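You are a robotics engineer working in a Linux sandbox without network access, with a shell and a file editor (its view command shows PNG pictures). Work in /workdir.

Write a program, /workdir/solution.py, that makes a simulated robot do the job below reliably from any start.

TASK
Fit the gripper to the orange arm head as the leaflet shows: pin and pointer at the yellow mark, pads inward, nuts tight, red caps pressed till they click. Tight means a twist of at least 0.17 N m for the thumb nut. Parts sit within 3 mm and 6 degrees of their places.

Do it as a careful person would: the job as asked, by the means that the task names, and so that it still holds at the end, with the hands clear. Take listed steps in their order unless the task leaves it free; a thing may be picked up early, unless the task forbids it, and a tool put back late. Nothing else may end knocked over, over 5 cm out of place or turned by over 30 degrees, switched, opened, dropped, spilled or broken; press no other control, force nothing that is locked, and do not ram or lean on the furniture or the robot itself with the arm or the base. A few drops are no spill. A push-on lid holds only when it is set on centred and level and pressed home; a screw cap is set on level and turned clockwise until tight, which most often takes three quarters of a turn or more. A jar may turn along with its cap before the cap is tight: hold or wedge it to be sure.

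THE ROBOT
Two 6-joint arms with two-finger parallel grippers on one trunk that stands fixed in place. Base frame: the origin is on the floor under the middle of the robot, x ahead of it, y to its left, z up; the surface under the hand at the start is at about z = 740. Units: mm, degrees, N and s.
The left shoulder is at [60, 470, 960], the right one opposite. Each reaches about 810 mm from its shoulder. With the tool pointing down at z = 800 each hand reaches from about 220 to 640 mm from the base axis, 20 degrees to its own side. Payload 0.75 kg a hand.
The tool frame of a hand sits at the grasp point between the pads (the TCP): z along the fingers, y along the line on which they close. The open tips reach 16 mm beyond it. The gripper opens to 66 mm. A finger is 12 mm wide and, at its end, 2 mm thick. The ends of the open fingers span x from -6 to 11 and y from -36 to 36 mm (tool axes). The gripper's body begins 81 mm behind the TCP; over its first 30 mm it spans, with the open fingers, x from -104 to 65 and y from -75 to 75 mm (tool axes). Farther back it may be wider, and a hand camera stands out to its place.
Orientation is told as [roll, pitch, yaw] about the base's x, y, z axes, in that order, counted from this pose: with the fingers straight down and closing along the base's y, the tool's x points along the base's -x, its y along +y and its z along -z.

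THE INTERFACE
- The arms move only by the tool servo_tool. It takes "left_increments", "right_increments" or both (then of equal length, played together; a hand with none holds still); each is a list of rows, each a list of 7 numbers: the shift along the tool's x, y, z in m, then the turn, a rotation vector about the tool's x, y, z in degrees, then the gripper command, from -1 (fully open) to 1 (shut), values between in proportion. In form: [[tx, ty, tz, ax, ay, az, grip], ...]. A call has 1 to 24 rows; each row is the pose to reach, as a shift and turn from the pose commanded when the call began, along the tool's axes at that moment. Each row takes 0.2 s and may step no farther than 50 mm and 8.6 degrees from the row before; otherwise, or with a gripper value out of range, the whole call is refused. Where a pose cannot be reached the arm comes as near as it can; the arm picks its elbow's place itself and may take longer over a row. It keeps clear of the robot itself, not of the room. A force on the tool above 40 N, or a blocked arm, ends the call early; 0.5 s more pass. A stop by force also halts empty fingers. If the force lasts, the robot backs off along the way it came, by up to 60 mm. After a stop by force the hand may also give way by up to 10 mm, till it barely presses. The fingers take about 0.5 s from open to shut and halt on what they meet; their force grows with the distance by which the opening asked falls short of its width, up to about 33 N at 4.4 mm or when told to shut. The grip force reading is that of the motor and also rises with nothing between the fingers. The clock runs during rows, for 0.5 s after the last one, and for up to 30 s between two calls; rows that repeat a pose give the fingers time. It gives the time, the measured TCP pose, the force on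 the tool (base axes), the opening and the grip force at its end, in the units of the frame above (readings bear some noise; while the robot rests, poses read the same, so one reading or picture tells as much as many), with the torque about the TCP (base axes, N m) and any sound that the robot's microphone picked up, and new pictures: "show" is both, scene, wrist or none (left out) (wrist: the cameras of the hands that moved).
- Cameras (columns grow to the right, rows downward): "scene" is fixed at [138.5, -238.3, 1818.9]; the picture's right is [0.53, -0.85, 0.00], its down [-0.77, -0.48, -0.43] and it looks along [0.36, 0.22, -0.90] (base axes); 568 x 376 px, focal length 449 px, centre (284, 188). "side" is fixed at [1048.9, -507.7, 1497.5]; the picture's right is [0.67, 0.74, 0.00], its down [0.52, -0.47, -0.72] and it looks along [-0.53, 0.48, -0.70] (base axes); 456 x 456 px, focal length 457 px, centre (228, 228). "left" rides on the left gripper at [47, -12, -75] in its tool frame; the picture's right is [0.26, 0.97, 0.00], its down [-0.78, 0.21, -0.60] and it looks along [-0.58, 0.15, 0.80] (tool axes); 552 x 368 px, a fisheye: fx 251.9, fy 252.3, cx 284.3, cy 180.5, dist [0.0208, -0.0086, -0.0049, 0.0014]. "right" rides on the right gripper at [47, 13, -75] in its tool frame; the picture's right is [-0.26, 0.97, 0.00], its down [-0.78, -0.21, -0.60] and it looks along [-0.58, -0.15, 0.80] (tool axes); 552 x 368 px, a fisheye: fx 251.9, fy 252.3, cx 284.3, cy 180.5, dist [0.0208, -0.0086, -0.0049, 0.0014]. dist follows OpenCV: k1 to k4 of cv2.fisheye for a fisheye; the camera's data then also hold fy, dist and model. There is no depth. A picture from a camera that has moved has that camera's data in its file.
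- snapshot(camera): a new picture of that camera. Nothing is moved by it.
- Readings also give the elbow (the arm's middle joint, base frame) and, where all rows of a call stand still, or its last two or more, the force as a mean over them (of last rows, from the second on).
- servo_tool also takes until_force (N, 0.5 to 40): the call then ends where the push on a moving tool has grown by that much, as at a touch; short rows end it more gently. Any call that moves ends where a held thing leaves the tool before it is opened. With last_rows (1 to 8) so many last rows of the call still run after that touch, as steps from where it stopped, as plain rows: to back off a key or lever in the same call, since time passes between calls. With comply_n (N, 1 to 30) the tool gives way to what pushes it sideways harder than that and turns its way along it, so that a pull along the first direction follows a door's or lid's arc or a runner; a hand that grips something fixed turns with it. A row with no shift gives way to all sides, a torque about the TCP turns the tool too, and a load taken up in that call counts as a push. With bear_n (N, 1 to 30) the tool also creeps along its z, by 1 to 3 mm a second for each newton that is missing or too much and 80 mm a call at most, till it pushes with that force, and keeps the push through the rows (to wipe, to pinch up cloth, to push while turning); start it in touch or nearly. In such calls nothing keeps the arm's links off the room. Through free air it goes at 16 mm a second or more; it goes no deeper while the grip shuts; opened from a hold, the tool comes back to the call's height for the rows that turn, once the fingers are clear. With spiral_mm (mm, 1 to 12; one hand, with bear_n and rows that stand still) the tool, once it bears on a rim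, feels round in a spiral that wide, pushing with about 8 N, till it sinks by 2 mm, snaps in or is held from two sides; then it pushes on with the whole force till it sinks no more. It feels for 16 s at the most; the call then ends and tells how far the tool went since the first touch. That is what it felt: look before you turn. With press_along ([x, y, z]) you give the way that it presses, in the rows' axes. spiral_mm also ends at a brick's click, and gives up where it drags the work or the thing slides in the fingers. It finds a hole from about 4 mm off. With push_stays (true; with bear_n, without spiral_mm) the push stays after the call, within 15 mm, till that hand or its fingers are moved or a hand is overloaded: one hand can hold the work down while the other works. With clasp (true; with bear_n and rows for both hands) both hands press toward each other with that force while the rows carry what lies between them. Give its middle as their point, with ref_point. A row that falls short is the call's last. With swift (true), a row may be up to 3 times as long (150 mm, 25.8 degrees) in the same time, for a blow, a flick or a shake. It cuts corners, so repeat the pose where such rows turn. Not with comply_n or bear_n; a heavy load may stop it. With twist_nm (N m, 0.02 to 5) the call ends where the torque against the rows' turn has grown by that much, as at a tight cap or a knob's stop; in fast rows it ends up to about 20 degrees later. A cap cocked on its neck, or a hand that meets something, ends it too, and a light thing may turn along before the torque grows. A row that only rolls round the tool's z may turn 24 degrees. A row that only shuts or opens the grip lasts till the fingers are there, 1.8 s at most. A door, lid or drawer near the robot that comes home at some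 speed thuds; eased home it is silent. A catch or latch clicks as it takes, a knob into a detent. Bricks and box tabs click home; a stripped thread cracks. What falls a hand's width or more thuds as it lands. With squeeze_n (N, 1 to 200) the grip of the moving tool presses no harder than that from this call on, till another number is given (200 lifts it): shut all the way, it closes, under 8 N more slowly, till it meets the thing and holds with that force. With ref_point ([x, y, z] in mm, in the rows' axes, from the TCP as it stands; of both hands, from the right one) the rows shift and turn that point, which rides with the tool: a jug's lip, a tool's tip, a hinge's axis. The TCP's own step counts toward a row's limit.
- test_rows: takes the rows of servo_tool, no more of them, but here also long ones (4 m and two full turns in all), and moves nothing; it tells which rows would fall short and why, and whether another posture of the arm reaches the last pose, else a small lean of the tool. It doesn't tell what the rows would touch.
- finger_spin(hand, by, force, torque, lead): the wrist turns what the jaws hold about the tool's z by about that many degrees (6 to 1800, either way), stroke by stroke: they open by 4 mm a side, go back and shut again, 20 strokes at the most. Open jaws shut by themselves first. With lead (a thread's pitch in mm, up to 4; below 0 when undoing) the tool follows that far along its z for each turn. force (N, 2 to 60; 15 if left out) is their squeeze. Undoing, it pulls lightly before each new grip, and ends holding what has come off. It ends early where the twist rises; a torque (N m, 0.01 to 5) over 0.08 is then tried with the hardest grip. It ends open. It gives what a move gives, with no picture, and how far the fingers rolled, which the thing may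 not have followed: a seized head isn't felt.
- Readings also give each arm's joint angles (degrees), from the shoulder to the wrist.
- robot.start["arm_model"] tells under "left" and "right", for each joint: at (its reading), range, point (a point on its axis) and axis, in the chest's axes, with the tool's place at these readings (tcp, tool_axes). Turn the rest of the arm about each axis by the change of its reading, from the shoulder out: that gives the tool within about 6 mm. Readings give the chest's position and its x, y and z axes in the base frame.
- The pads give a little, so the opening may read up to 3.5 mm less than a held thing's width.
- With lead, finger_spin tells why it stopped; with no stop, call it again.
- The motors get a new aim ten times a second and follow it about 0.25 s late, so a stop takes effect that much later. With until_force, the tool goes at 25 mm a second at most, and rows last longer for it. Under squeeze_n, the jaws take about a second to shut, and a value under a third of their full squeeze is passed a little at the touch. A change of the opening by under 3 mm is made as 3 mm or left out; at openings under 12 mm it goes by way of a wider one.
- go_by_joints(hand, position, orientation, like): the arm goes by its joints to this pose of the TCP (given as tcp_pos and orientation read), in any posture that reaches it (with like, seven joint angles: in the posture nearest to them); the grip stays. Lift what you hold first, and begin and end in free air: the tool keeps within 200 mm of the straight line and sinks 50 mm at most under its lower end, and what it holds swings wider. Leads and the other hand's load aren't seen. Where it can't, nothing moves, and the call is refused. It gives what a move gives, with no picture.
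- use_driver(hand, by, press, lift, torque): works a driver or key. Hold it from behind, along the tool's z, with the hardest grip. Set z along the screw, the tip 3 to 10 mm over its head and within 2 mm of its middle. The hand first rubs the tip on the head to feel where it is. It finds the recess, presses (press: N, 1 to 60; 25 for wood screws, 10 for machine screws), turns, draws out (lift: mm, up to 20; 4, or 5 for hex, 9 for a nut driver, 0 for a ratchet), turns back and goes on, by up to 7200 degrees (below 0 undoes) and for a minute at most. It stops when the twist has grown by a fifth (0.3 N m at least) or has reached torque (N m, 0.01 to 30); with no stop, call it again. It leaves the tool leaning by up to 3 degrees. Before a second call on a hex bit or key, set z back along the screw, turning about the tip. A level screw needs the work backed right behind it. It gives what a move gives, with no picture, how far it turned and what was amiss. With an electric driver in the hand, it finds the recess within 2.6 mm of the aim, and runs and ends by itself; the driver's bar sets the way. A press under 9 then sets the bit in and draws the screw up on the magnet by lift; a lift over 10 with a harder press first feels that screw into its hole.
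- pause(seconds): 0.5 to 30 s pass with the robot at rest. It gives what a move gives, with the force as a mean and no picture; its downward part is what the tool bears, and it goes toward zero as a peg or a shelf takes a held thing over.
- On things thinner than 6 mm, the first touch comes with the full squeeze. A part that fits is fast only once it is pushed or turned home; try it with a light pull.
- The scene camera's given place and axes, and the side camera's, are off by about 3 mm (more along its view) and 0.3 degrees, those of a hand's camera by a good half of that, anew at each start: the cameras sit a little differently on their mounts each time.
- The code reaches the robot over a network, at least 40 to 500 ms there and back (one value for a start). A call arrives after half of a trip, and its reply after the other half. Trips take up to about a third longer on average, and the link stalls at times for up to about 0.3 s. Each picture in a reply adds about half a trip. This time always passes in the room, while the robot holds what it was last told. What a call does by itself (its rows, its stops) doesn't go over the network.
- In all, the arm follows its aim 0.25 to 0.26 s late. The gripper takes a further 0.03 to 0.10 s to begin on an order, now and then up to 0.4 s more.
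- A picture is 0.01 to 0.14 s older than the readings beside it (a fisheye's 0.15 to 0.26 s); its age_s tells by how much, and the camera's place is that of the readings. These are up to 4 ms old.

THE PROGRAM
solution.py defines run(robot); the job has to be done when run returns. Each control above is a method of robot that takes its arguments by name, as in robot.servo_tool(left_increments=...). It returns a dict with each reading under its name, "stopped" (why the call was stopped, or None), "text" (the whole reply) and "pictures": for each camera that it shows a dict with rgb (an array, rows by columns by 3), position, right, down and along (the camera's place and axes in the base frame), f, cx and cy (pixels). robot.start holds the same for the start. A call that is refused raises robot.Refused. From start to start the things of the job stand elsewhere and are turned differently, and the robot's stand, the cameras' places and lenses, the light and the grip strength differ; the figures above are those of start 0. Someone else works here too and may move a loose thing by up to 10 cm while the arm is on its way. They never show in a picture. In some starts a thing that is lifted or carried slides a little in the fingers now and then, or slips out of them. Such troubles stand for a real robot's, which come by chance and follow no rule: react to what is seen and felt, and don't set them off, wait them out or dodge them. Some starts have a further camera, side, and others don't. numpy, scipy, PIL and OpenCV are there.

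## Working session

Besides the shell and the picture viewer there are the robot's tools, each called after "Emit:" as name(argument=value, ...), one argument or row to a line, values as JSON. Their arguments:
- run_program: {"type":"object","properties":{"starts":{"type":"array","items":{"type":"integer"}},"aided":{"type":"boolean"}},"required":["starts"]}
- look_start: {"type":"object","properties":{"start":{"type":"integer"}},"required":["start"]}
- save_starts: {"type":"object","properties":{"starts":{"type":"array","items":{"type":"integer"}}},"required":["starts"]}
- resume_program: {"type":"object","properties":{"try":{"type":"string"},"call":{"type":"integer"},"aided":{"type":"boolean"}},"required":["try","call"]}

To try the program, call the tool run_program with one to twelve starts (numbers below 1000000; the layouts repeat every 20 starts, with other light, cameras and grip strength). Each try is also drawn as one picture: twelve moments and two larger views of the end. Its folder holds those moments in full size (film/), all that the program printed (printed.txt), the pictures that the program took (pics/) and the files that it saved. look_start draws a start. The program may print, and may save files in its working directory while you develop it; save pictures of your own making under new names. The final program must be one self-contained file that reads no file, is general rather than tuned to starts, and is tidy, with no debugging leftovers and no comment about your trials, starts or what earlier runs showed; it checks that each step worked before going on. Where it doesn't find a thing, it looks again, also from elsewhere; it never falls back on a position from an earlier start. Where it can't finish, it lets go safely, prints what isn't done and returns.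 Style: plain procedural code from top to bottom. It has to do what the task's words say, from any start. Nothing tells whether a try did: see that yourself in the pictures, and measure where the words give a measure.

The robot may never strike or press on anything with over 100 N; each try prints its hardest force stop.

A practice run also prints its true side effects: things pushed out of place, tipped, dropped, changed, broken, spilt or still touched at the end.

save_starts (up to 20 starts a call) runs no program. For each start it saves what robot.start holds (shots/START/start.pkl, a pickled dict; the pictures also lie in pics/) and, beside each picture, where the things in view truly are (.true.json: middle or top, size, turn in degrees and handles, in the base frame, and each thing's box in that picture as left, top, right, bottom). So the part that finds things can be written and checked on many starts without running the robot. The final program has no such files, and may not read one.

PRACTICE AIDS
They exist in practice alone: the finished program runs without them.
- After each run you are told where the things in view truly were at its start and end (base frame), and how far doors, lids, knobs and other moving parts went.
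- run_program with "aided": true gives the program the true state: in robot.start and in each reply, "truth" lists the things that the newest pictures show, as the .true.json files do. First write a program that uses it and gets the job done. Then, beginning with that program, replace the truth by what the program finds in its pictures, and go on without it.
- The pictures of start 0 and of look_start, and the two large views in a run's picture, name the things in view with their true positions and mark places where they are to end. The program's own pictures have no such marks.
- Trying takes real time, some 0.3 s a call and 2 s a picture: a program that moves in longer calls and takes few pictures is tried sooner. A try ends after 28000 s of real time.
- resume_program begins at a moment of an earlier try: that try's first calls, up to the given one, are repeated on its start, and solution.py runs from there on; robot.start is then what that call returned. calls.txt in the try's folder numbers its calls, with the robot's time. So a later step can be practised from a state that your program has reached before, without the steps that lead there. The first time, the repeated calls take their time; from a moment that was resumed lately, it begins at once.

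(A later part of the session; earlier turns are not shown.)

View /workdir/view/a.png

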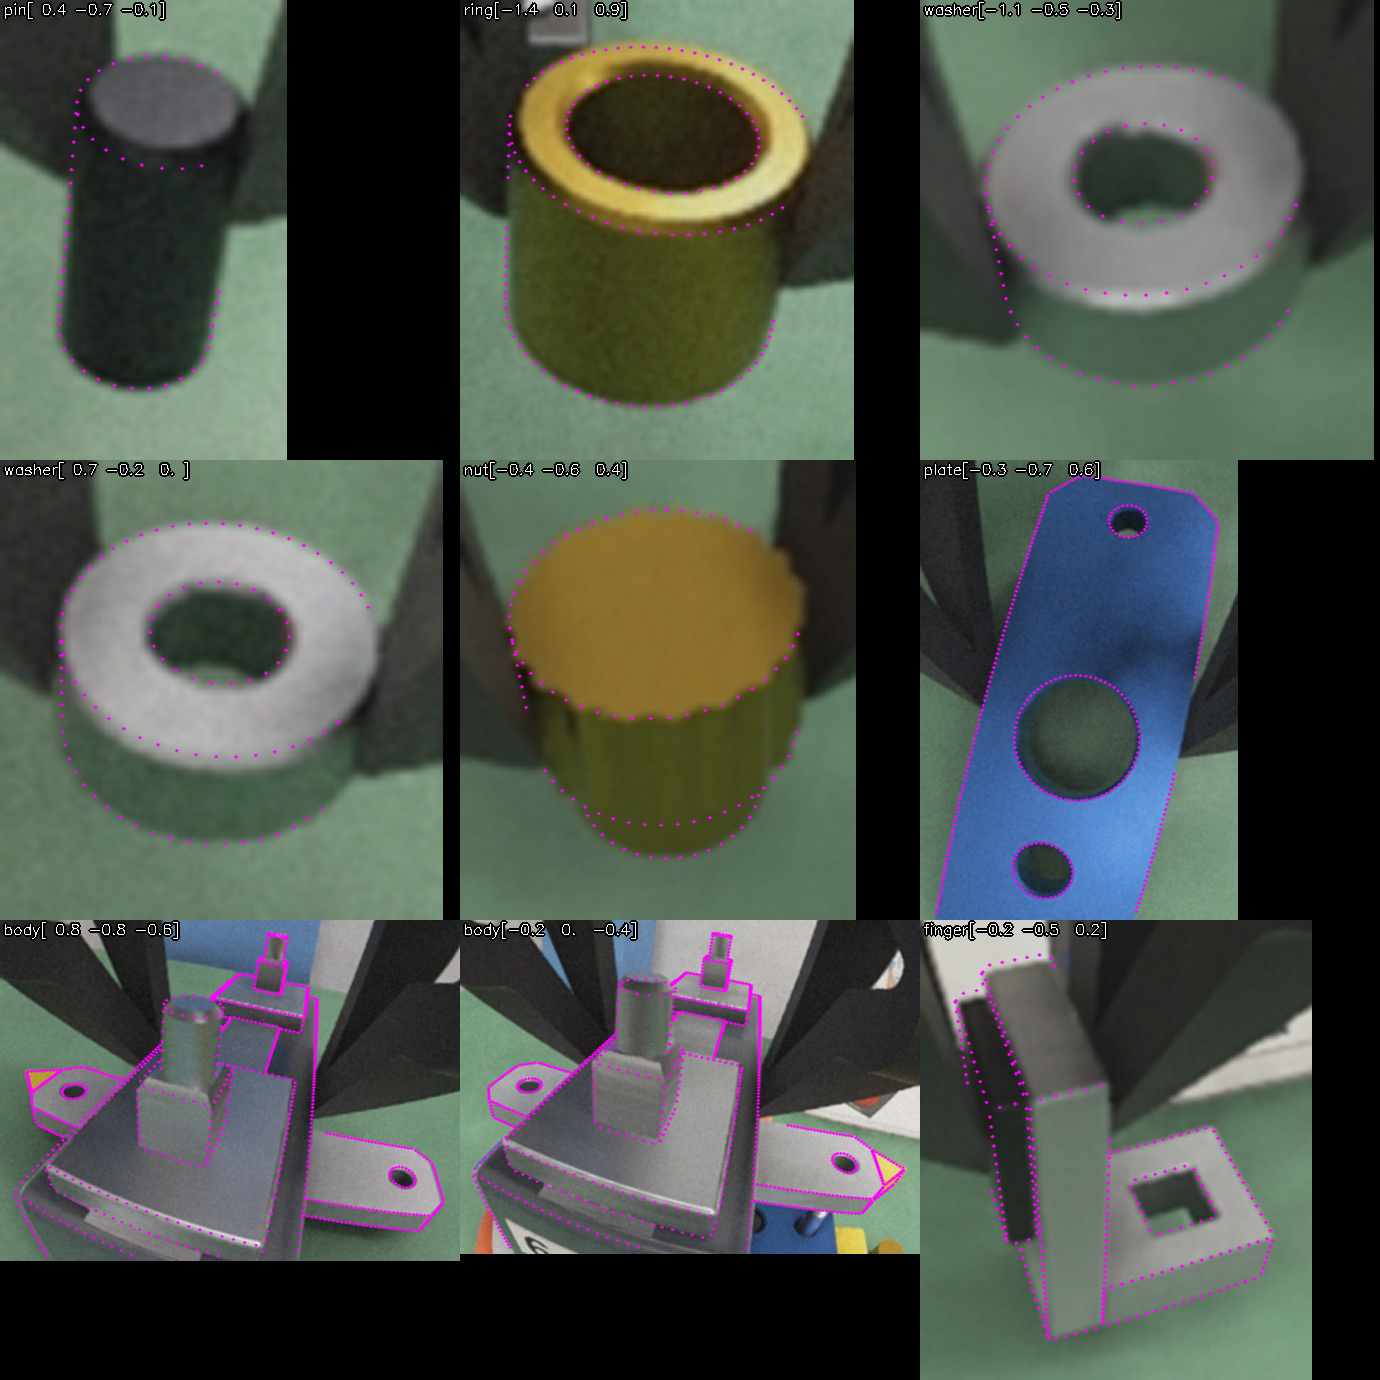

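```bash
cd /workdir && ls && cat b.sh && wc -l src/*.py && cat src/a_geometry.py src/b_shapes.py
```

```text
__pycache__
an1.py
b.sh
c1.py
c2.py
c3.py
c4.py
c5.py
dev.py
dv.py
exp
g1.py
g10.py
g2.py
g3.py
g4.py
g5.py
g6.py
g7.py
g8.py
g9.py
geo.py
head.pkl
headposes.pkl
heads.pkl
j1.py
j2.py
j3.py
j4.py
k1.py
k2.py
k3.py
lib.py
m1.py
m1a.txt
m1b.txt
mk.py
mont.py
o1.py
p1.py
p2.py
pics
plot.py
runs
shots
solution.py
src
start0
v1.py
v2.py
v3.py
v4.py
v5.py
v6.py
view
#!/bin/bash
cd /workdir; cat src/*.py > lib.py; if [ -n "$1" ]; then cat lib.py exp/tail.py exp/blob.py exp/$1.py > solution.py; else cp lib.py solution.py; fi; python -m py_compile solution.py
  120 src/a_geometry.py
  169 src/b_shapes.py
  285 src/c_vision.py
  345 src/d_motion.py
  162 src/e_plan.py
  370 src/f_job.py
 1451 total
"""Fit the gripper kit to the orange arm head, in the order of the leaflet.

Units are mm, degrees and N. A pose is a 4 x 4 matrix. The parts are found with the scene camera and measured with the
hand cameras, by fitting models of their shapes to the pictures. Each arm is first calibrated on the head's flange.
"""
import itertools

import cv2
import numpy as np
from scipy.optimize import least_squares
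from scipy.spatial import ConvexHull
from scipy.spatial.transform import Rotation

inv, norm = np.linalg.inv, np.linalg.norm


class Trouble(Exception):
    """A step did not work."""


# ---------------------------------------------------------------- poses and the arms' geometry

def pose(shift=(0, 0, 0), turn=(0, 0, 0)):
    T = np.eye(4)
    T[:3, :3] = cv2.Rodrigues(np.radians(np.array(turn, float)))[0]
    T[:3, 3] = shift
    return T


def twist(T):
    """The shift and the turn of a pose, as six numbers."""
    return np.r_[T[:3, 3], Rotation.from_matrix(T[:3, :3]).as_rotvec(degrees=True)]


def upright(x, y, z, yaw=0.0):
    return pose((x, y, z), (0, 0, yaw))


def raised(T, height):
    return pose((0, 0, height)) @ T


def carried(T, points):
    return np.asarray(points, float) @ T[:3, :3].T + T[:3, 3]


def yaw_of(T):
    return np.degrees(np.arctan2(T[1, 0] - T[0, 1], T[0, 0] + T[1, 1]))


def tilt_of(T):
    return np.degrees(np.arccos(np.clip(T[2, 2], -1, 1)))


HANDS = ("left", "right")
SIDE = {"left": 1, "right": -1}
UPPER_ARM, FOREARM, HAND_LENGTH = np.hypot(59.5, 300), 300.05, 199.8
ELBOW_BEND = np.degrees(np.arctan2(59.5, 300))
JOINT_LOW = np.array([-175, -104, 2, -175, 0, -175])
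JOINT_HIGH = np.array([175, 75, 178, 175, 126, 175])
DOWN = pose(turn=(0, 180, 0))
TIP = pose((5, 0, 15.5))  # the point between the fingertips, in the tool frame
OFF_CENTRE = -0.8  # where the fingers meet, along the tool's y


def shoulder(hand):
    return np.array([60, 470 * SIDE[hand], 960.0])


def links(hand, q):
    """The frames of the six joints and of the tool at these joint angles."""
    s = -SIDE[hand]
    frames = [pose(shoulder(hand), (0, 0, s * q[0]))]
    for shift, turn in (((0, 0, 0), (0, q[1], 0)), ((59.5, 0, 300), (0, q[2], 0)), ((0, 0, FOREARM), (0, 0, s * q[3])),
                        ((0, 0, 0), (0, q[4], 0)), ((0, 0, 0), (0, 0, s * q[5])), ((0, 0, HAND_LENGTH), (0, 0, 0))):
        frames.append(frames[-1] @ pose(shift, turn))
    return frames


def forward(hand, q):
    return links(hand, q)[-1]


def jacobian(hand, q, point=None):
    """How a point of the tool shifts (mm) and the tool turns (degrees), in base axes, for a degree of each joint."""
    frames, s = links(hand, q), -SIDE[hand]
    point = frames[-1][:3, 3] if point is None else point
    axes = np.array([s * F[:3, 2] if i in (0, 3, 5) else F[:3, 1] for i, F in enumerate(frames[:6])])
    return np.c_[np.radians(np.cross(axes, [point - F[:3, 3] for F in frames[:6]])), axes].T


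def difference(goal, T):
    """The shift and the turn, in base axes, that take T to the goal."""
    return np.r_[goal[:3, 3] - T[:3, 3], twist(goal @ inv(T))[3:]]


def wrist_reach(hand, T):
    """The way from the shoulder to the wrist for this tool pose."""
    return T[:3, 3] - HAND_LENGTH * T[:3, 2] - shoulder(hand)


def backward(hand, T):
    """The joint angles for this tool pose, or None where it is out of reach."""
    s, d = -SIDE[hand], wrist_reach(hand, T)
    cosine = (d @ d - UPPER_ARM ** 2 - FOREARM ** 2) / (2 * UPPER_ARM * FOREARM)
    if cosine > 1:
        return None
    bend, heading = np.arccos(cosine), np.degrees(np.arctan2(d[1], d[0]))
    rise = np.arctan2(np.hypot(d[0], d[1]), d[2]) - np.arctan2(FOREARM * np.sin(bend), UPPER_ARM + FOREARM * cosine)
    M = (pose(turn=(0, 0, heading)) @ pose(turn=(0, np.degrees(rise + bend), 0))).T @ T
    wrist = np.degrees([s * np.arctan2(M[1, 2], M[0, 2]), np.arccos(np.clip(M[2, 2], -1, 1)),
                        s * np.arctan2(M[2, 1], -M[2, 0])])
    return np.r_[s * heading, np.degrees(rise) - ELBOW_BEND, np.degrees(bend) + ELBOW_BEND, wrist]


def tool_at(point, yaw=0.0, lean=0.0):
    """The tool pose with the fingertips at this point, leant about the closing line so that they point towards yaw."""
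    return pose(point, (0, 0, yaw)) @ pose(turn=(0, -lean, 0)) @ DOWN @ inv(TIP)


# ---------------------------------------------------------------- shapes
# A model is a list of convex solids. Each has a colour for its top and one for its sides (None: no sure colour), and
# tells which of its edges show in a picture: t(op), b(ottom), v(ertical).

COLOURS = ("table", "grey", "dark", "yellow", "red", "orange", "blue", "hole", "gold")


def slab(outline, z0, z1, top=None, side=None, edges="tbv"):
    corners = np.array(outline, float)
    along = np.roll(corners, -1, 0) - corners
    out = np.c_[along[:, 1], -along[:, 0]] / norm(along, axis=1)[:, None]
    planes = np.r_[np.c_[out, np.zeros(len(out)), -(out * corners).sum(1)], [[0, 0, -1, z0], [0, 0, 1, -z1]]]
    centre = corners.mean(0)
    return dict(corners=corners, planes=planes, centre=centre, radius=norm(corners - centre, axis=1).max(),
                z=(z0, z1), colours=(side, top), edges=edges)


def block(x0, x1, y0, y1, z0, z1, *looks):
    return slab([(x0, y0), (x1, y0), (x1, y1), (x0, y1)], z0, z1, *looks)


def strip(length, width, corner, z0, z1, *looks):
    x, y = length / 2, width / 2
    half = [(x, corner - y), (x, y - corner), (x - corner, y), (corner - x, y)]
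    return slab(half + [(-a, -b) for a, b in half], z0, z1, *looks)


def rod(x, y, radius, z0, z1, top=None, side=None, edges="tbv"):
    return dict(centre=np.array([x, y], float), radius=radius, z=(z0, z1), colours=(side, top), edges=edges)


def spot(x, y, radius, z, colour=None):
    return rod(x, y, radius, z - 0.01, z + 0.03 - radius / 1000, colour, None, "t")


def placed(model, T):
    """The model as it stands upright at this pose."""
    flat, solids = upright(*T[:3, 3], yaw_of(T)), []
    for s in model:
        rest = (s["z"][0] + T[2, 3], s["z"][1] + T[2, 3], s["colours"][1], s["colours"][0], s["edges"])
        if "corners" in s:
            solids.append(slab(s["corners"] @ flat[:2, :2].T + flat[:2, 3], *rest))
        else:
            solids.append(rod(*(flat[:2, :2] @ s["centre"] + flat[:2, 3]), s["radius"], *rest))
    return solids


TABLE_Z, FLANGE_Z = 740.0, 840.0
STUD_Y, PIN_Y, POST_X = 60.0, 35.0, 43.3
ROBOT_STAND = dict(block(-300, 160, -640, 640, 0, 835), margin=12)

# The head's origin is the middle of the flange's face; the yellow mark lies towards -y.
HEAD = [block(-107, 170, -108, 108, -100, -92, "dark", None, ""), rod(0, 0, 90, -92, -22, "orange", "orange", ""),
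        block(60, 140, -66, 66, -92, -24, "orange", "orange", ""), block(140, 168, -25, 25, -92, -35, None, None, ""),
        rod(0, 0, 76, -22, 0, "grey", None, "t"), spot(0, 0, 14.6, 0),
        block(-12.6, 12.6, -98.7, -75, -19, -3, "yellow", "yellow"), block(-12.6, 12.6, 75, 98.7, -19, -3, "blue", "blue"),
        spot(0, -PIN_Y, 11.4, 0, "yellow"), spot(0, -PIN_Y, 7.2, 0), spot(0, PIN_Y, 11.4, 0, "blue"), spot(0, PIN_Y, 7.2, 0),
        rod(0, -STUD_Y, 4, 0, 37, None, None, "tbv"), rod(0, STUD_Y, 4, 0, 37, None, None, "tbv")]

# A part's origin is the middle of its underside. The plate's pin hole and the body's pointer lie towards +x, the
# finger's pad towards -y.
CARRIAGE = [block(-15, 15, -24, 14.7, 42.2, 47.5, "grey"), block(-5, 5, -5, 5, 47.5, 58.5, "grey"),
            rod(0, 0, 3.6, 58.5, 68.4, None, None, "tv")]
MODELS = {
    "pin": [rod(0, 0, 6, 0.3, 24.8, "dark", "dark")],
    "ring": [rod(0, 0, 14, 0.6, 24.6, "yellow", "yellow"), spot(0, 0, 9, 24.6, "hole")],
    "plate": [strip(148, 50, 8, 0, 12, "blue", "blue"), spot(0, 0, 14.8, 12), spot(PIN_Y, 0, 6.8, 12, "hole"),
              spot(STUD_Y, 0, 4.6, 12, "hole"), spot(-STUD_Y, 0, 4.6, 12, "hole")],
    "body": [block(-20, 20, -62, 62, 0.5, 42.2, "dark", "dark"), strip(148, 32, 6.4, 0, 8, "grey"),
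             slab([(74, -9.4), (86.5, 0), (74, 9.4)], 0, 8, "yellow", "yellow"),
             block(-8, 8, -19.3, 19.3, 42, 42.6, "grey", None, "t"), block(-14, 14, -68, -62, 6, 18, None, None, ""),
             spot(STUD_Y, 0, 4.8, 8), spot(-STUD_Y, 0, 4.8, 8)]
    + placed(CARRIAGE, upright(0, POST_X, 0)) + placed(CARRIAGE, upright(0, -POST_X, 0, 180)),
    "washer": [rod(0, 0, 11, 0, 9, "grey"), spot(0, 0, 4.5, 9, "hole")],
    "nut": [rod(0, 0, 12, 8.2, 24, "gold", "yellow"), rod(0, 0, 8.6, 0, 8.2, None, None, "bv")],
    "finger": [block(-12, 12, -15.3, 12, 0, 12.2, "grey"), block(-12, 12, -24, -15.3, 0, 55, "grey"),
               block(-10, 10, -28, -24, 27, 53, "dark", "dark"), block(-5.5, 5.5, -5.5, 5.5, 12.2, 12.23, "hole", None, "t")],
    "cap": [rod(0, 0, 9, 0, 14.7, "red", "red", "bv"), rod(0, 0, 7.5, 14.7, 17, "red", "red", "t")],
}
ROUND = ("pin", "ring", "washer", "nut", "cap")

# One of the robot's fingers, as sections along the tool's z: z, x from, x to, and how far its inner and outer faces
# stand outside the opening.
JAW = np.array([[15.5, 0.6, 9.9, 0, 1.5], [0, -5, 12.9, 1.6, 7.1], [-20, -12.5, 16.6, 3.8, 17], [-38, -19.6, 20.1, 5.8, 25],
                [-46, -24, 30, 6.7, 26], [-58, -27, 31, 8, 27], [-62, -27, 18, 8, 27], [-84, -20, 18, 8, 27]])


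def jaw_corners(section, opening, side):
    z, x0, x1, inner, outer = section
    return np.array([[x, side * (opening / 2 + y), z] for x, y in ((x0, inner), (x1, inner), (x1, outer), (x0, outer))])


def jaw_solids(opening):
    """Both fingers in the tool frame, a little oversize, as what they hide in a hand camera's picture."""
    hulls = [ConvexHull(np.concatenate([jaw_corners(s, opening, side) for s in part]))
             for side in (1, -1) for part in (JAW[:4], JAW[3:7], JAW[6:])]
    return [dict(planes=hull.equations - [0, 0, 0, 0.9]) for hull in hulls]


def extent(model):
    """The middle of a model and the radius of a ball round it."""
    low = np.min([np.r_[s["corners"].min(0) if "corners" in s else s["centre"] - s["radius"], s["z"][0]] for s in model], 0)
    high = np.max([np.r_[s["corners"].max(0) if "corners" in s else s["centre"] + s["radius"], s["z"][1]] for s in model], 0)
    return (low + high) / 2, np.hypot((high - low)[:2].max(), high[2] - low[2]) / 2


def cast(model, origin, rays):
    """For each ray: how far it goes before it meets the model, and the index of the colour there (-1: none sure)."""
    nearest, colour = np.full(len(rays), np.inf), np.full(len(rays), -1)
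    rays = np.where(abs(rays) < 1e-9, 1e-9, rays)
    for s in model:
        if "planes" in s:
            slope = s["planes"][:, :3] @ rays.T
            t = -(s["planes"] @ np.r_[origin, 1])[:, None] / slope
            enter, leave = np.where(slope < 0, t, 0).max(0), np.where(slope > 0, t, np.inf).min(0)
        else:
            d, a = origin[:2] - s["centre"], rays[:, 0] ** 2 + rays[:, 1] ** 2
            mid = -(rays[:, :2] @ d) / a
            half = np.sqrt(np.maximum(mid ** 2 - (d @ d - s["radius"] ** 2) / a, 0))
            t = (np.array(s["z"])[:, None] - origin[2]) / rays[:, 2]
            enter, leave = np.maximum(np.maximum(mid - half, t.min(0)), 0), np.minimum(mid + half, t.max(0))
        hit = (enter < leave) & (enter < nearest)
        nearest[hit] = enter[hit]
        if "colours" in s:
            side, top = (COLOURS.index(c) if c else -1 for c in s["colours"])
            colour[hit] = np.where(origin[2] + enter[hit] * rays[hit, 2] > s["z"][1] - 1e-3, top, side)
    return nearest, colour


def edge_points(model, eye, spacing):
    """Points along the model's edges as seen from the eye, and the edges' directions there."""
    points, directions, lines = [], [], []
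    for s in model:
        z0, z1 = s["z"]
        levels = [z for flag, z in (("b", z0), ("t", z1)) if flag in s["edges"]]
        if "corners" in s:
            posts = s["corners"]
            lines += [((*a, z), (*b, z)) for z in levels for a, b in zip(posts, np.roll(posts, -1, 0))]
        else:
            count = max(12, int(2 * np.pi * s["radius"] / spacing))
            angles = np.arange(count) * 2 * np.pi / count
            out = np.c_[np.cos(angles), np.sin(angles)]
            for z in levels:
                points.append(np.c_[s["centre"] + s["radius"] * out, np.full(count, z)])
                directions.append(np.c_[-out[:, 1], out[:, 0], np.zeros(count)])
            d = eye[:2] - s["centre"]
            grazing = np.arctan2(d[1], d[0]) + np.arccos(min(1, s["radius"] / norm(d))) * np.array([1, -1])
            posts = s["centre"] + s["radius"] * np.c_[np.cos(grazing), np.sin(grazing)]
        if "v" in s["edges"]:
            lines += [((*a, z0), (*a, z1)) for a in posts]
    for a, b in np.array(lines):
        count = max(2, int(norm(b - a) / spacing))
        points.append(a + np.outer((np.arange(count) + 0.7) / (count + 0.4), b - a))
        directions.append(np.tile((b - a) / norm(b - a), (count, 1)))
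    return np.concatenate(points), np.concatenate(directions)


def distances(model, points):
    """How far each point stays outside the model's solids, taken as columns that reach down to the table."""
    least = np.full(len(points), np.inf)
    for s in model:
        if "planes" in s:
            beside = (s["planes"][:-2, :2] @ points[:, :2].T + s["planes"][:-2, 3:]).max(0)
        else:
            beside = norm(points[:, :2] - s["centre"], axis=1) - s["radius"]
        least = np.minimum(least, np.maximum(beside, points[:, 2] - s["z"][1]) - s.get("margin", 0))
    return least
```

```bash
cd /workdir && cat src/c_vision.py
```

```text
# ---------------------------------------------------------------- pictures
# A view holds a picture, its camera's lens and pose, a map for each colour, and the robot's fingers in front of it.

def ramp(value, low, high):
    return np.clip((value - low) / (high - low), 0, 1)


def table_colour(rgb):
    """The colour of the green table in this picture, or None where too little of it shows."""
    pixels = rgb[::2, ::2].reshape(-1, 3).astype(np.float32)
    green = (pixels[:, 1] > 1.07 * pixels[:, 0]) & (pixels[:, 1] > 1.07 * pixels[:, 2]) & (pixels[:, 1] > 50)
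    return np.median(pixels[green], 0) if green.mean() > 0.04 else None


def colour_maps(smooth, table):
    """How well each pixel goes with each of the colours, after balancing the picture on the table's green."""
    balanced = smooth * np.float32([117, 150, 122] / table)
    bright = balanced.max(2) / 150
    r, g, b = np.log(balanced + 8).transpose(2, 0, 1)
    green, warm = ramp(g - (r + b) / 2, 0.09, 0.17), (r - b) / 2
    plain = 1 - ramp(abs(warm), 0.1, 0.22)
    table = green * plain * ramp(bright, 0.25, 0.45)
    dark = np.maximum((1 - table) * plain * ramp(bright, 0.95, 0.6), ramp(bright, 0.42, 0.28))
    yellow = ramp(g - b, 0.22, 0.45) * ramp(warm, 0.08, 0.2) * ramp(r - g, 0.65, 0.45)
    return np.dstack([table, (1 - green) * plain * ramp(bright, 0.4, 0.65), dark, yellow,
                      ramp(r - g, 0.2, 0.55) * ramp(g - b, 0.45, 0.25), ramp(r - g, 0.35, 0.55) * ramp(g - b, 0.15, 0.35),
                      ramp(-warm, 0.15, 0.3), np.maximum.reduce([table, dark, ramp(bright, 0.85, 0.6)]),
                      yellow * ramp(bright, 0.6, 0.85)])


def camera_pose(picture):
    T = pose(picture["position"])
    T[:3, :3] = Rotation.from_matrix(np.transpose([picture[axis] for axis in ("right", "down", "along")])).as_matrix()
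    return T


def make_view(picture, camera, table):
    smooth = cv2.GaussianBlur(picture["rgb"].astype(np.float32), (0, 0), 0.6)
    return dict(lens=picture, pose=camera, smooth=smooth, maps=colour_maps(smooth, table), jaws=[], tool=np.eye(4))


def pixels_of(view, points):
    lens, (x, y, z) = view["lens"], carried(inv(view["pose"]), points).T
    if lens.get("model") != "fisheye":
        z = np.maximum(z, 1e-6)
        return np.c_[lens["cx"] - 0.5 + lens["f"] * x / z, lens["cy"] - 0.5 + lens["f"] * y / z]
    off_axis = np.maximum(np.hypot(x, y), 1e-9)
    angle = np.minimum(np.arctan2(off_axis, z), 1.5)
    scale = angle * np.polyval([*lens["dist"][::-1], 1], angle ** 2) / off_axis
    return np.c_[lens["cx"] + lens["f"] * scale * x, lens["cy"] + lens["fy"] * scale * y]


def sample(image, pixels):
    """The image's values at a grid of pixel positions."""
    pixels = np.clip(pixels, -9, 9999).astype(np.float32)
    return cv2.remap(image, pixels[..., 0], pixels[..., 1], cv2.INTER_LINEAR)


def shown(view, points, others=(), depth=0.0):
    """Which points lie in the picture and are not hidden by the fingers or the other solids (up to depth behind them)."""
    eye, lens = view["pose"][:3, 3], view["lens"]
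    pixels, rays = pixels_of(view, points), points - eye
    seen = ((pixels > 3) & (pixels < np.array(view["smooth"].shape[1::-1]) - 4)).all(1)
    nearest = cast(others, eye, rays)[0]
    if view["jaws"]:
        seen &= np.hypot(pixels[:, 0] - lens["cx"], pixels[:, 1] - lens["cy"]) < 1.05 * lens["f"]
        to_tool = inv(view["tool"])
        nearest = np.minimum(nearest, cast(view["jaws"], carried(to_tool, eye), rays @ to_tool[:3, :3].T)[0])
    return seen & (nearest > 1 + (depth - 0.5) / norm(rays, axis=1))


def match_colours(view, model, T, reach, others=(), on_table=True):
    """Slide the model's image by up to reach mm over the picture. Gives the best score (0 to 1) and the pose there."""
    middle, radius = extent(model)
    eye, target = view["pose"][:3, 3], carried(T, middle)
    line = (target - eye) / norm(target - eye)
    across = np.cross(line, view["pose"][:3, 1])
    across = np.array([across, np.cross(line, across)]) / norm(across)
    cell = min(radius / 13, 3.0)
    inner, slide = int(radius * 1.15 / cell) + 4, int(np.ceil(reach / cell))
    steps = np.arange(-inner - slide, inner + slide + 1) * cell
    grid = target + steps[:, None, None] * across[1] + steps[None, :, None] * across[0]
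    points, size, core = grid.reshape(-1, 3), len(steps), slice(slide, len(steps) - slide)
    known = shown(view, points, others, 3 * radius if on_table else 0).reshape(size, size).astype(np.float32)
    maps = sample(view["maps"], pixels_of(view, points).reshape(size, size, 2))
    depth, colour = cast(model, carried(inv(T), eye), (grid[core, core].reshape(-1, 3) - eye) @ T[:3, :3])
    body, colour = np.isfinite(depth).reshape(2 * inner + 1, -1).astype(np.uint8), colour.reshape(2 * inner + 1, -1)
    if on_table:
        colour[(cv2.dilate(body, np.ones((7, 7))) > 0) & (body == 0)] = COLOURS.index("table")
    misfit, weight, total = 0, 0, 0
    for index in np.unique(colour[colour >= 0]):
        mask = (colour == index).astype(np.float32)
        agree = cv2.matchTemplate(maps[..., index] * known, mask / mask.sum(), cv2.TM_CCORR)
        share, say = cv2.matchTemplate(known, mask / mask.sum(), cv2.TM_CCORR), mask.sum() ** 0.4
        misfit = misfit + say * share * np.log(0.04 + 0.96 * np.clip(agree / (share + 1e-3), 0, 1))
        weight, total = weight + say * share, total + say
    inside = cv2.matchTemplate(known, np.float32(body / body.sum()), cv2.TM_CCORR)
    scores = np.exp(misfit / (weight + 1e-3 * total)) * np.clip(0.85 + 0.15 * inside, 0, 1) * ramp(inside, 0.05, 0.45)
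    row, column = np.unravel_index(scores.argmax(), scores.shape)
    ray = grid[inner + row, inner + column] - eye
    ray *= (target[2] - eye[2]) / min(ray[2], -1e-3) if on_table else norm(target - eye) / norm(ray)
    return float(scores[row, column]), pose(eye + ray - target) @ T


def nearest_edges(view, pixels, normals, width):
    """For each pixel: how far along its normal the likeliest edge lies, and how clear that edge is (0 to 1)."""
    steps = np.arange(-int(5 * width + 3), int(5 * width + 3) + 1) * 0.5
    profile = sample(view["smooth"], pixels[:, None] + normals[:, None] * steps[:, None])
    slope = norm(profile[:, 2:] - profile[:, :-2], axis=2)
    before, here, after, steps = slope[:, :-2], slope[:, 1:-1], slope[:, 2:], steps[2:-2]
    clear = here ** 2 / (here ** 2 + 64) * (here > before) * (here >= after)
    best = np.arange(len(pixels)), (clear * np.exp(-0.5 * (steps / width) ** 2)).argmax(1)
    fine = 0.25 * (before - after)[best] / np.minimum((before - 2 * here + after)[best], -1e-6)
    return steps[best[1]] + np.clip(fine, -0.5, 0.5), clear[best]


def fit_edges(view, model, T, spread, widths=(3, 2, 1.5, 1), others=(), pivot=None):
    """Move the model till its edges lie on the picture's. Spread tells how unsure its pose is, in the pivot's frame.

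    Gives the share of its edges that were found, the pose, and what the picture tells about it (an information matrix).
    """
    pivot = T if pivot is None else pivot
    local, eye, x = inv(pivot) @ T, view["pose"][:3, 3], np.zeros(6)
    prior = np.diag(1 / np.array(spread, float) ** 2)
    for width in widths:
        now = pivot @ pose(x[:3], x[3:]) @ local
        own_eye = carried(inv(now), eye)
        points, directions = edge_points(model, own_eye, 3 * norm(own_eye) / view["lens"]["f"])
        rays = points - own_eye
        seen = (cast(model, own_eye, rays)[0] > 1 - 0.5 / norm(rays, axis=1)) & shown(view, carried(now, points), others)
        if seen.sum() < 8:
            return 0.0, T, np.zeros((6, 6))
        points, directions = points[seen], directions[seen]
        pixels = pixels_of(view, carried(now, points))
        normals = (pixels_of(view, carried(now, points + 0.1 * directions)) - pixels)[:, ::-1] * [-1, 1]
        normals /= norm(normals, axis=1)[:, None] + 1e-9
        miss, clear = nearest_edges(view, pixels, normals, width)
        moved = [pixels_of(view, carried(pivot @ pose(y[:3], y[3:]) @ local, points)) for y in x + 0.01 * np.eye(6)]
        slope, step = ((np.array(moved) - pixels) * normals).sum(2).T / 0.01, np.zeros(6)
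        for _ in range(8):
            weight = clear / (1 + ((miss - slope @ step) / (0.6 * width)) ** 2) ** 2
            information = slope.T @ (weight[:, None] * slope)
            step = np.linalg.solve(information + prior, slope.T @ (weight * miss) - prior @ x)
        x += step
    found = (ramp(clear, 0.1, 0.5) * ramp(abs(miss - slope @ step), 1.4, 0.7)).mean()
    return float(found), pivot @ pose(x[:3], x[3:]) @ local, information


# ---------------------------------------------------------------- finding things on the table

MAP_CELL = 2.0
MAP_X, MAP_Y = np.meshgrid(np.arange(170, 900, MAP_CELL), np.arange(-640, 640, MAP_CELL), indexing="ij")
MAIN_COLOUR = dict(pin="dark", ring="yellow", plate="blue", body="grey", washer="grey", nut="yellow", finger="grey", cap="red")


def map_points(mask, z):
    return np.c_[MAP_X[mask], MAP_Y[mask], np.full(mask.sum(), z)]


def from_above(view, z, others=()):
    """The colour maps on a level plane, and where that plane is in sight."""
    points = map_points(np.ones(MAP_X.shape, bool), z)
    seen = shown(view, points, others) & (distances(others, points - [0, 0, 20]) > 6)
    return sample(view["maps"], pixels_of(view, points).reshape(*MAP_X.shape, 2)), seen.reshape(MAP_X.shape)


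def patches(mask):
    """The connected patches of a map, largest first, each as a mask."""
    _, labels, stats, _ = cv2.connectedComponentsWithStats(mask.astype(np.uint8))
    return [labels == i + 1 for i in np.argsort(-stats[1:, cv2.CC_STAT_AREA]) if stats[i + 1, cv2.CC_STAT_AREA] >= 12]


def disc(size):
    return cv2.getStructuringElement(cv2.MORPH_ELLIPSE, (int(size / MAP_CELL) | 1,) * 2)


def opened(mask, size):
    return cv2.morphologyEx(mask.astype(np.uint8), cv2.MORPH_OPEN, disc(size)) > 0


def grown(mask, size):
    return cv2.dilate(mask.astype(np.uint8), disc(2 * size)) > 0


def find_head(view):
    """The score and the pose of the arm head in a view from afar."""
    maps, seen = from_above(view, FLANGE_Z - 20)
    best = (0.0, None)
    for patch in patches(opened((maps[..., COLOURS.index("orange")] > 0.5) & seen, 8))[:2]:
        for yaw in range(0, 360, 20):
            guess = upright(MAP_X[patch].mean(), MAP_Y[patch].mean(), FLANGE_Z, yaw) @ pose((-50, 0, 0))
            best = max(best, match_colours(view, HEAD, guess, 70, on_table=False), key=lambda match: match[0])
    if best[1] is None:
        return best
    eye, line = view["pose"][:3, 3], best[1][:3, 3] - view["pose"][:3, 3]
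    level = upright(*(eye + line * (FLANGE_Z - eye[2]) / line[2]), yaw_of(best[1]))
    score, T = max((match_colours(view, HEAD, level @ pose(turn=(0, 0, turn)), 9, on_table=False)
                    for turn in range(-12, 13, 4)), key=lambda match: match[0])
    return score, fit_edges(view, HEAD, upright(*T[:2, 3], FLANGE_Z, yaw_of(T)), (5, 5, 0.1, 0.01, 0.01, 4), (2, 1.5, 1))[1]


def distance_to(mask):
    return MAP_CELL * cv2.distanceTransform((~mask).astype(np.uint8), cv2.DIST_L2, 5)


def map_table(views, head):
    """A map of the distance to the table's edge, and the walls: the leaflet's stand and what lies beyond the table.

    Walls are wide patches that no view shows green. They rise in steps, each given as its top and the distance to it.
    """
    bare, seen, table = np.zeros((3, *MAP_X.shape), bool)
    for view in views:
        maps, in_sight = from_above(view, TABLE_Z, head)
        bare, seen = bare | opened(in_sight & (maps[..., 0] > 0.6), 14), seen | in_sight
    cv2.fillConvexPoly(table.view(np.uint8), cv2.convexHull(cv2.findNonZero(opened(bare, 40).view(np.uint8))), 1)
    behind = np.maximum.accumulate(opened(seen & ~bare & (MAP_X > 340), 136), 0)
    widened = cv2.dilate(behind.astype(np.uint8), np.ones((1, 41))) > 0
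    return distance_to(~table), [(TABLE_Z + top, distance_to(behind & np.pad(widened, ((cells, 0), (0, 0)))[:len(behind)]))
                                 for cells, top in ((0, 80), (15, 160), (35, 280))]


def on_map(grid, points):
    cells = ((points[:, :2] - [MAP_X[0, 0], MAP_Y[0, 0]]) / MAP_CELL + 0.5).astype(int)
    return grid[tuple(np.clip(cells, 0, np.array(grid.shape) - 1).T)]


def share_shown(view, kind, T, others):
    return shown(view, carried(T, edge_points(MODELS[kind], np.array([1.0, 0, 0]), 6)[0]) + [0, 0, 2], others).mean()


def match_part(view, kind, T, reach, turns, others):
    """The best colour match of a part that stands on the table near this pose, among these turns."""
    turns = (0,) if kind in ROUND else turns
    return max((match_colours(view, MODELS[kind], T @ pose(turn=(0, 0, turn)), reach, others) for turn in turns),
               key=lambda match: match[0])


def measure_part(view, kind, T, others):
    """Fit a part that stands on the table at about this pose, either way round. Gives a score and its pose."""
    model, best = MODELS[kind], (0.0, T)
    turn = 0.01 if kind in ROUND else 8
    for flip in {"plate": (0, 180), "body": (0, 180), "finger": (0, 45, -45, 90, -90, 180)}.get(kind, (0,)):
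        middle = pose(extent(model)[0] * [kind != "body", 1, 0])
        start = upright(*T[:2, 3], TABLE_Z, yaw_of(T)) @ middle @ pose(turn=(0, 0, flip)) @ inv(middle)
        start = match_part(view, kind, start, 10, (-14, -7, 0, 7, 14), others)[1]
        found, fit, _ = fit_edges(view, model, start, (4, 4, 0.6, 0.01, 0.01, turn), (4, 3, 2, 1.5, 1), others)
        score = np.sqrt(found * match_colours(view, model, fit, 1, others)[0])
        best = max(best, (score, fit), key=lambda match: match[0])
    return best


def explain_patch(view, patch, maps, kinds, others):
    """The part that explains most of a patch on the map, as (score, kind, pose, the cells that it covers), or None."""
    cells, eye, options = map_points(patch, TABLE_Z + 6), view["pose"][:3, 3], []
    (x, y), radius = cv2.minEnclosingCircle(np.float32(cells[:, :2]))
    for kind in kinds:
        size = extent(MODELS[kind])[1]
        if maps[patch, COLOURS.index(MAIN_COLOUR[kind])].sum() * MAP_CELL ** 2 < 0.08 * size ** 2 or radius < 0.3 * size:
            continue
        reach = min(max(radius - size, 0), 80) + 0.6 * size + 4
        score, T = match_part(view, kind, upright(x, y, TABLE_Z), reach, range(0, 360, 20), others)
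        if score > 0.5:
            score, T = measure_part(view, kind, T, others)
            covered = patch.copy()
            covered[patch] = np.isfinite(cast(placed(MODELS[kind], T), eye, cells - eye)[0])
            if score > 0.62 and covered.sum() * MAP_CELL ** 2 > 0.3 * size ** 2:
                options.append((score, kind, T, covered))
    return max(options, key=lambda option: option[0] * option[3].sum() ** 0.12, default=None)


def find_parts(view, kinds, others, walls):
    """The parts of these kinds that stand on the table in a hand camera's view, each with how sure that is."""
    maps, seen = from_above(view, TABLE_Z + 6, others)
    eye, parts = view["pose"][:3, 3], []
    near = (MAP_X - eye[0]) ** 2 + (MAP_Y - eye[1]) ** 2 + (TABLE_Z - eye[2]) ** 2 < 560 ** 2
    waiting = patches(opened((maps[..., 0] < 0.5) & seen & near & (walls[0][1] > 6), 5))
    while waiting:
        patch = waiting.pop()
        best = explain_patch(view, patch, maps, kinds, others)
        if best:
            score, kind, T, covered = best
            sure = score * (0.5 + 0.5 * share_shown(view, kind, T, others)) * (1 - norm(T[:3, 3] - eye) / 2500)
            parts.append(dict(kind=kind, pose=T, sure=sure))
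            waiting += patches(opened(patch & ~grown(covered, 7), 7))
    return parts
```

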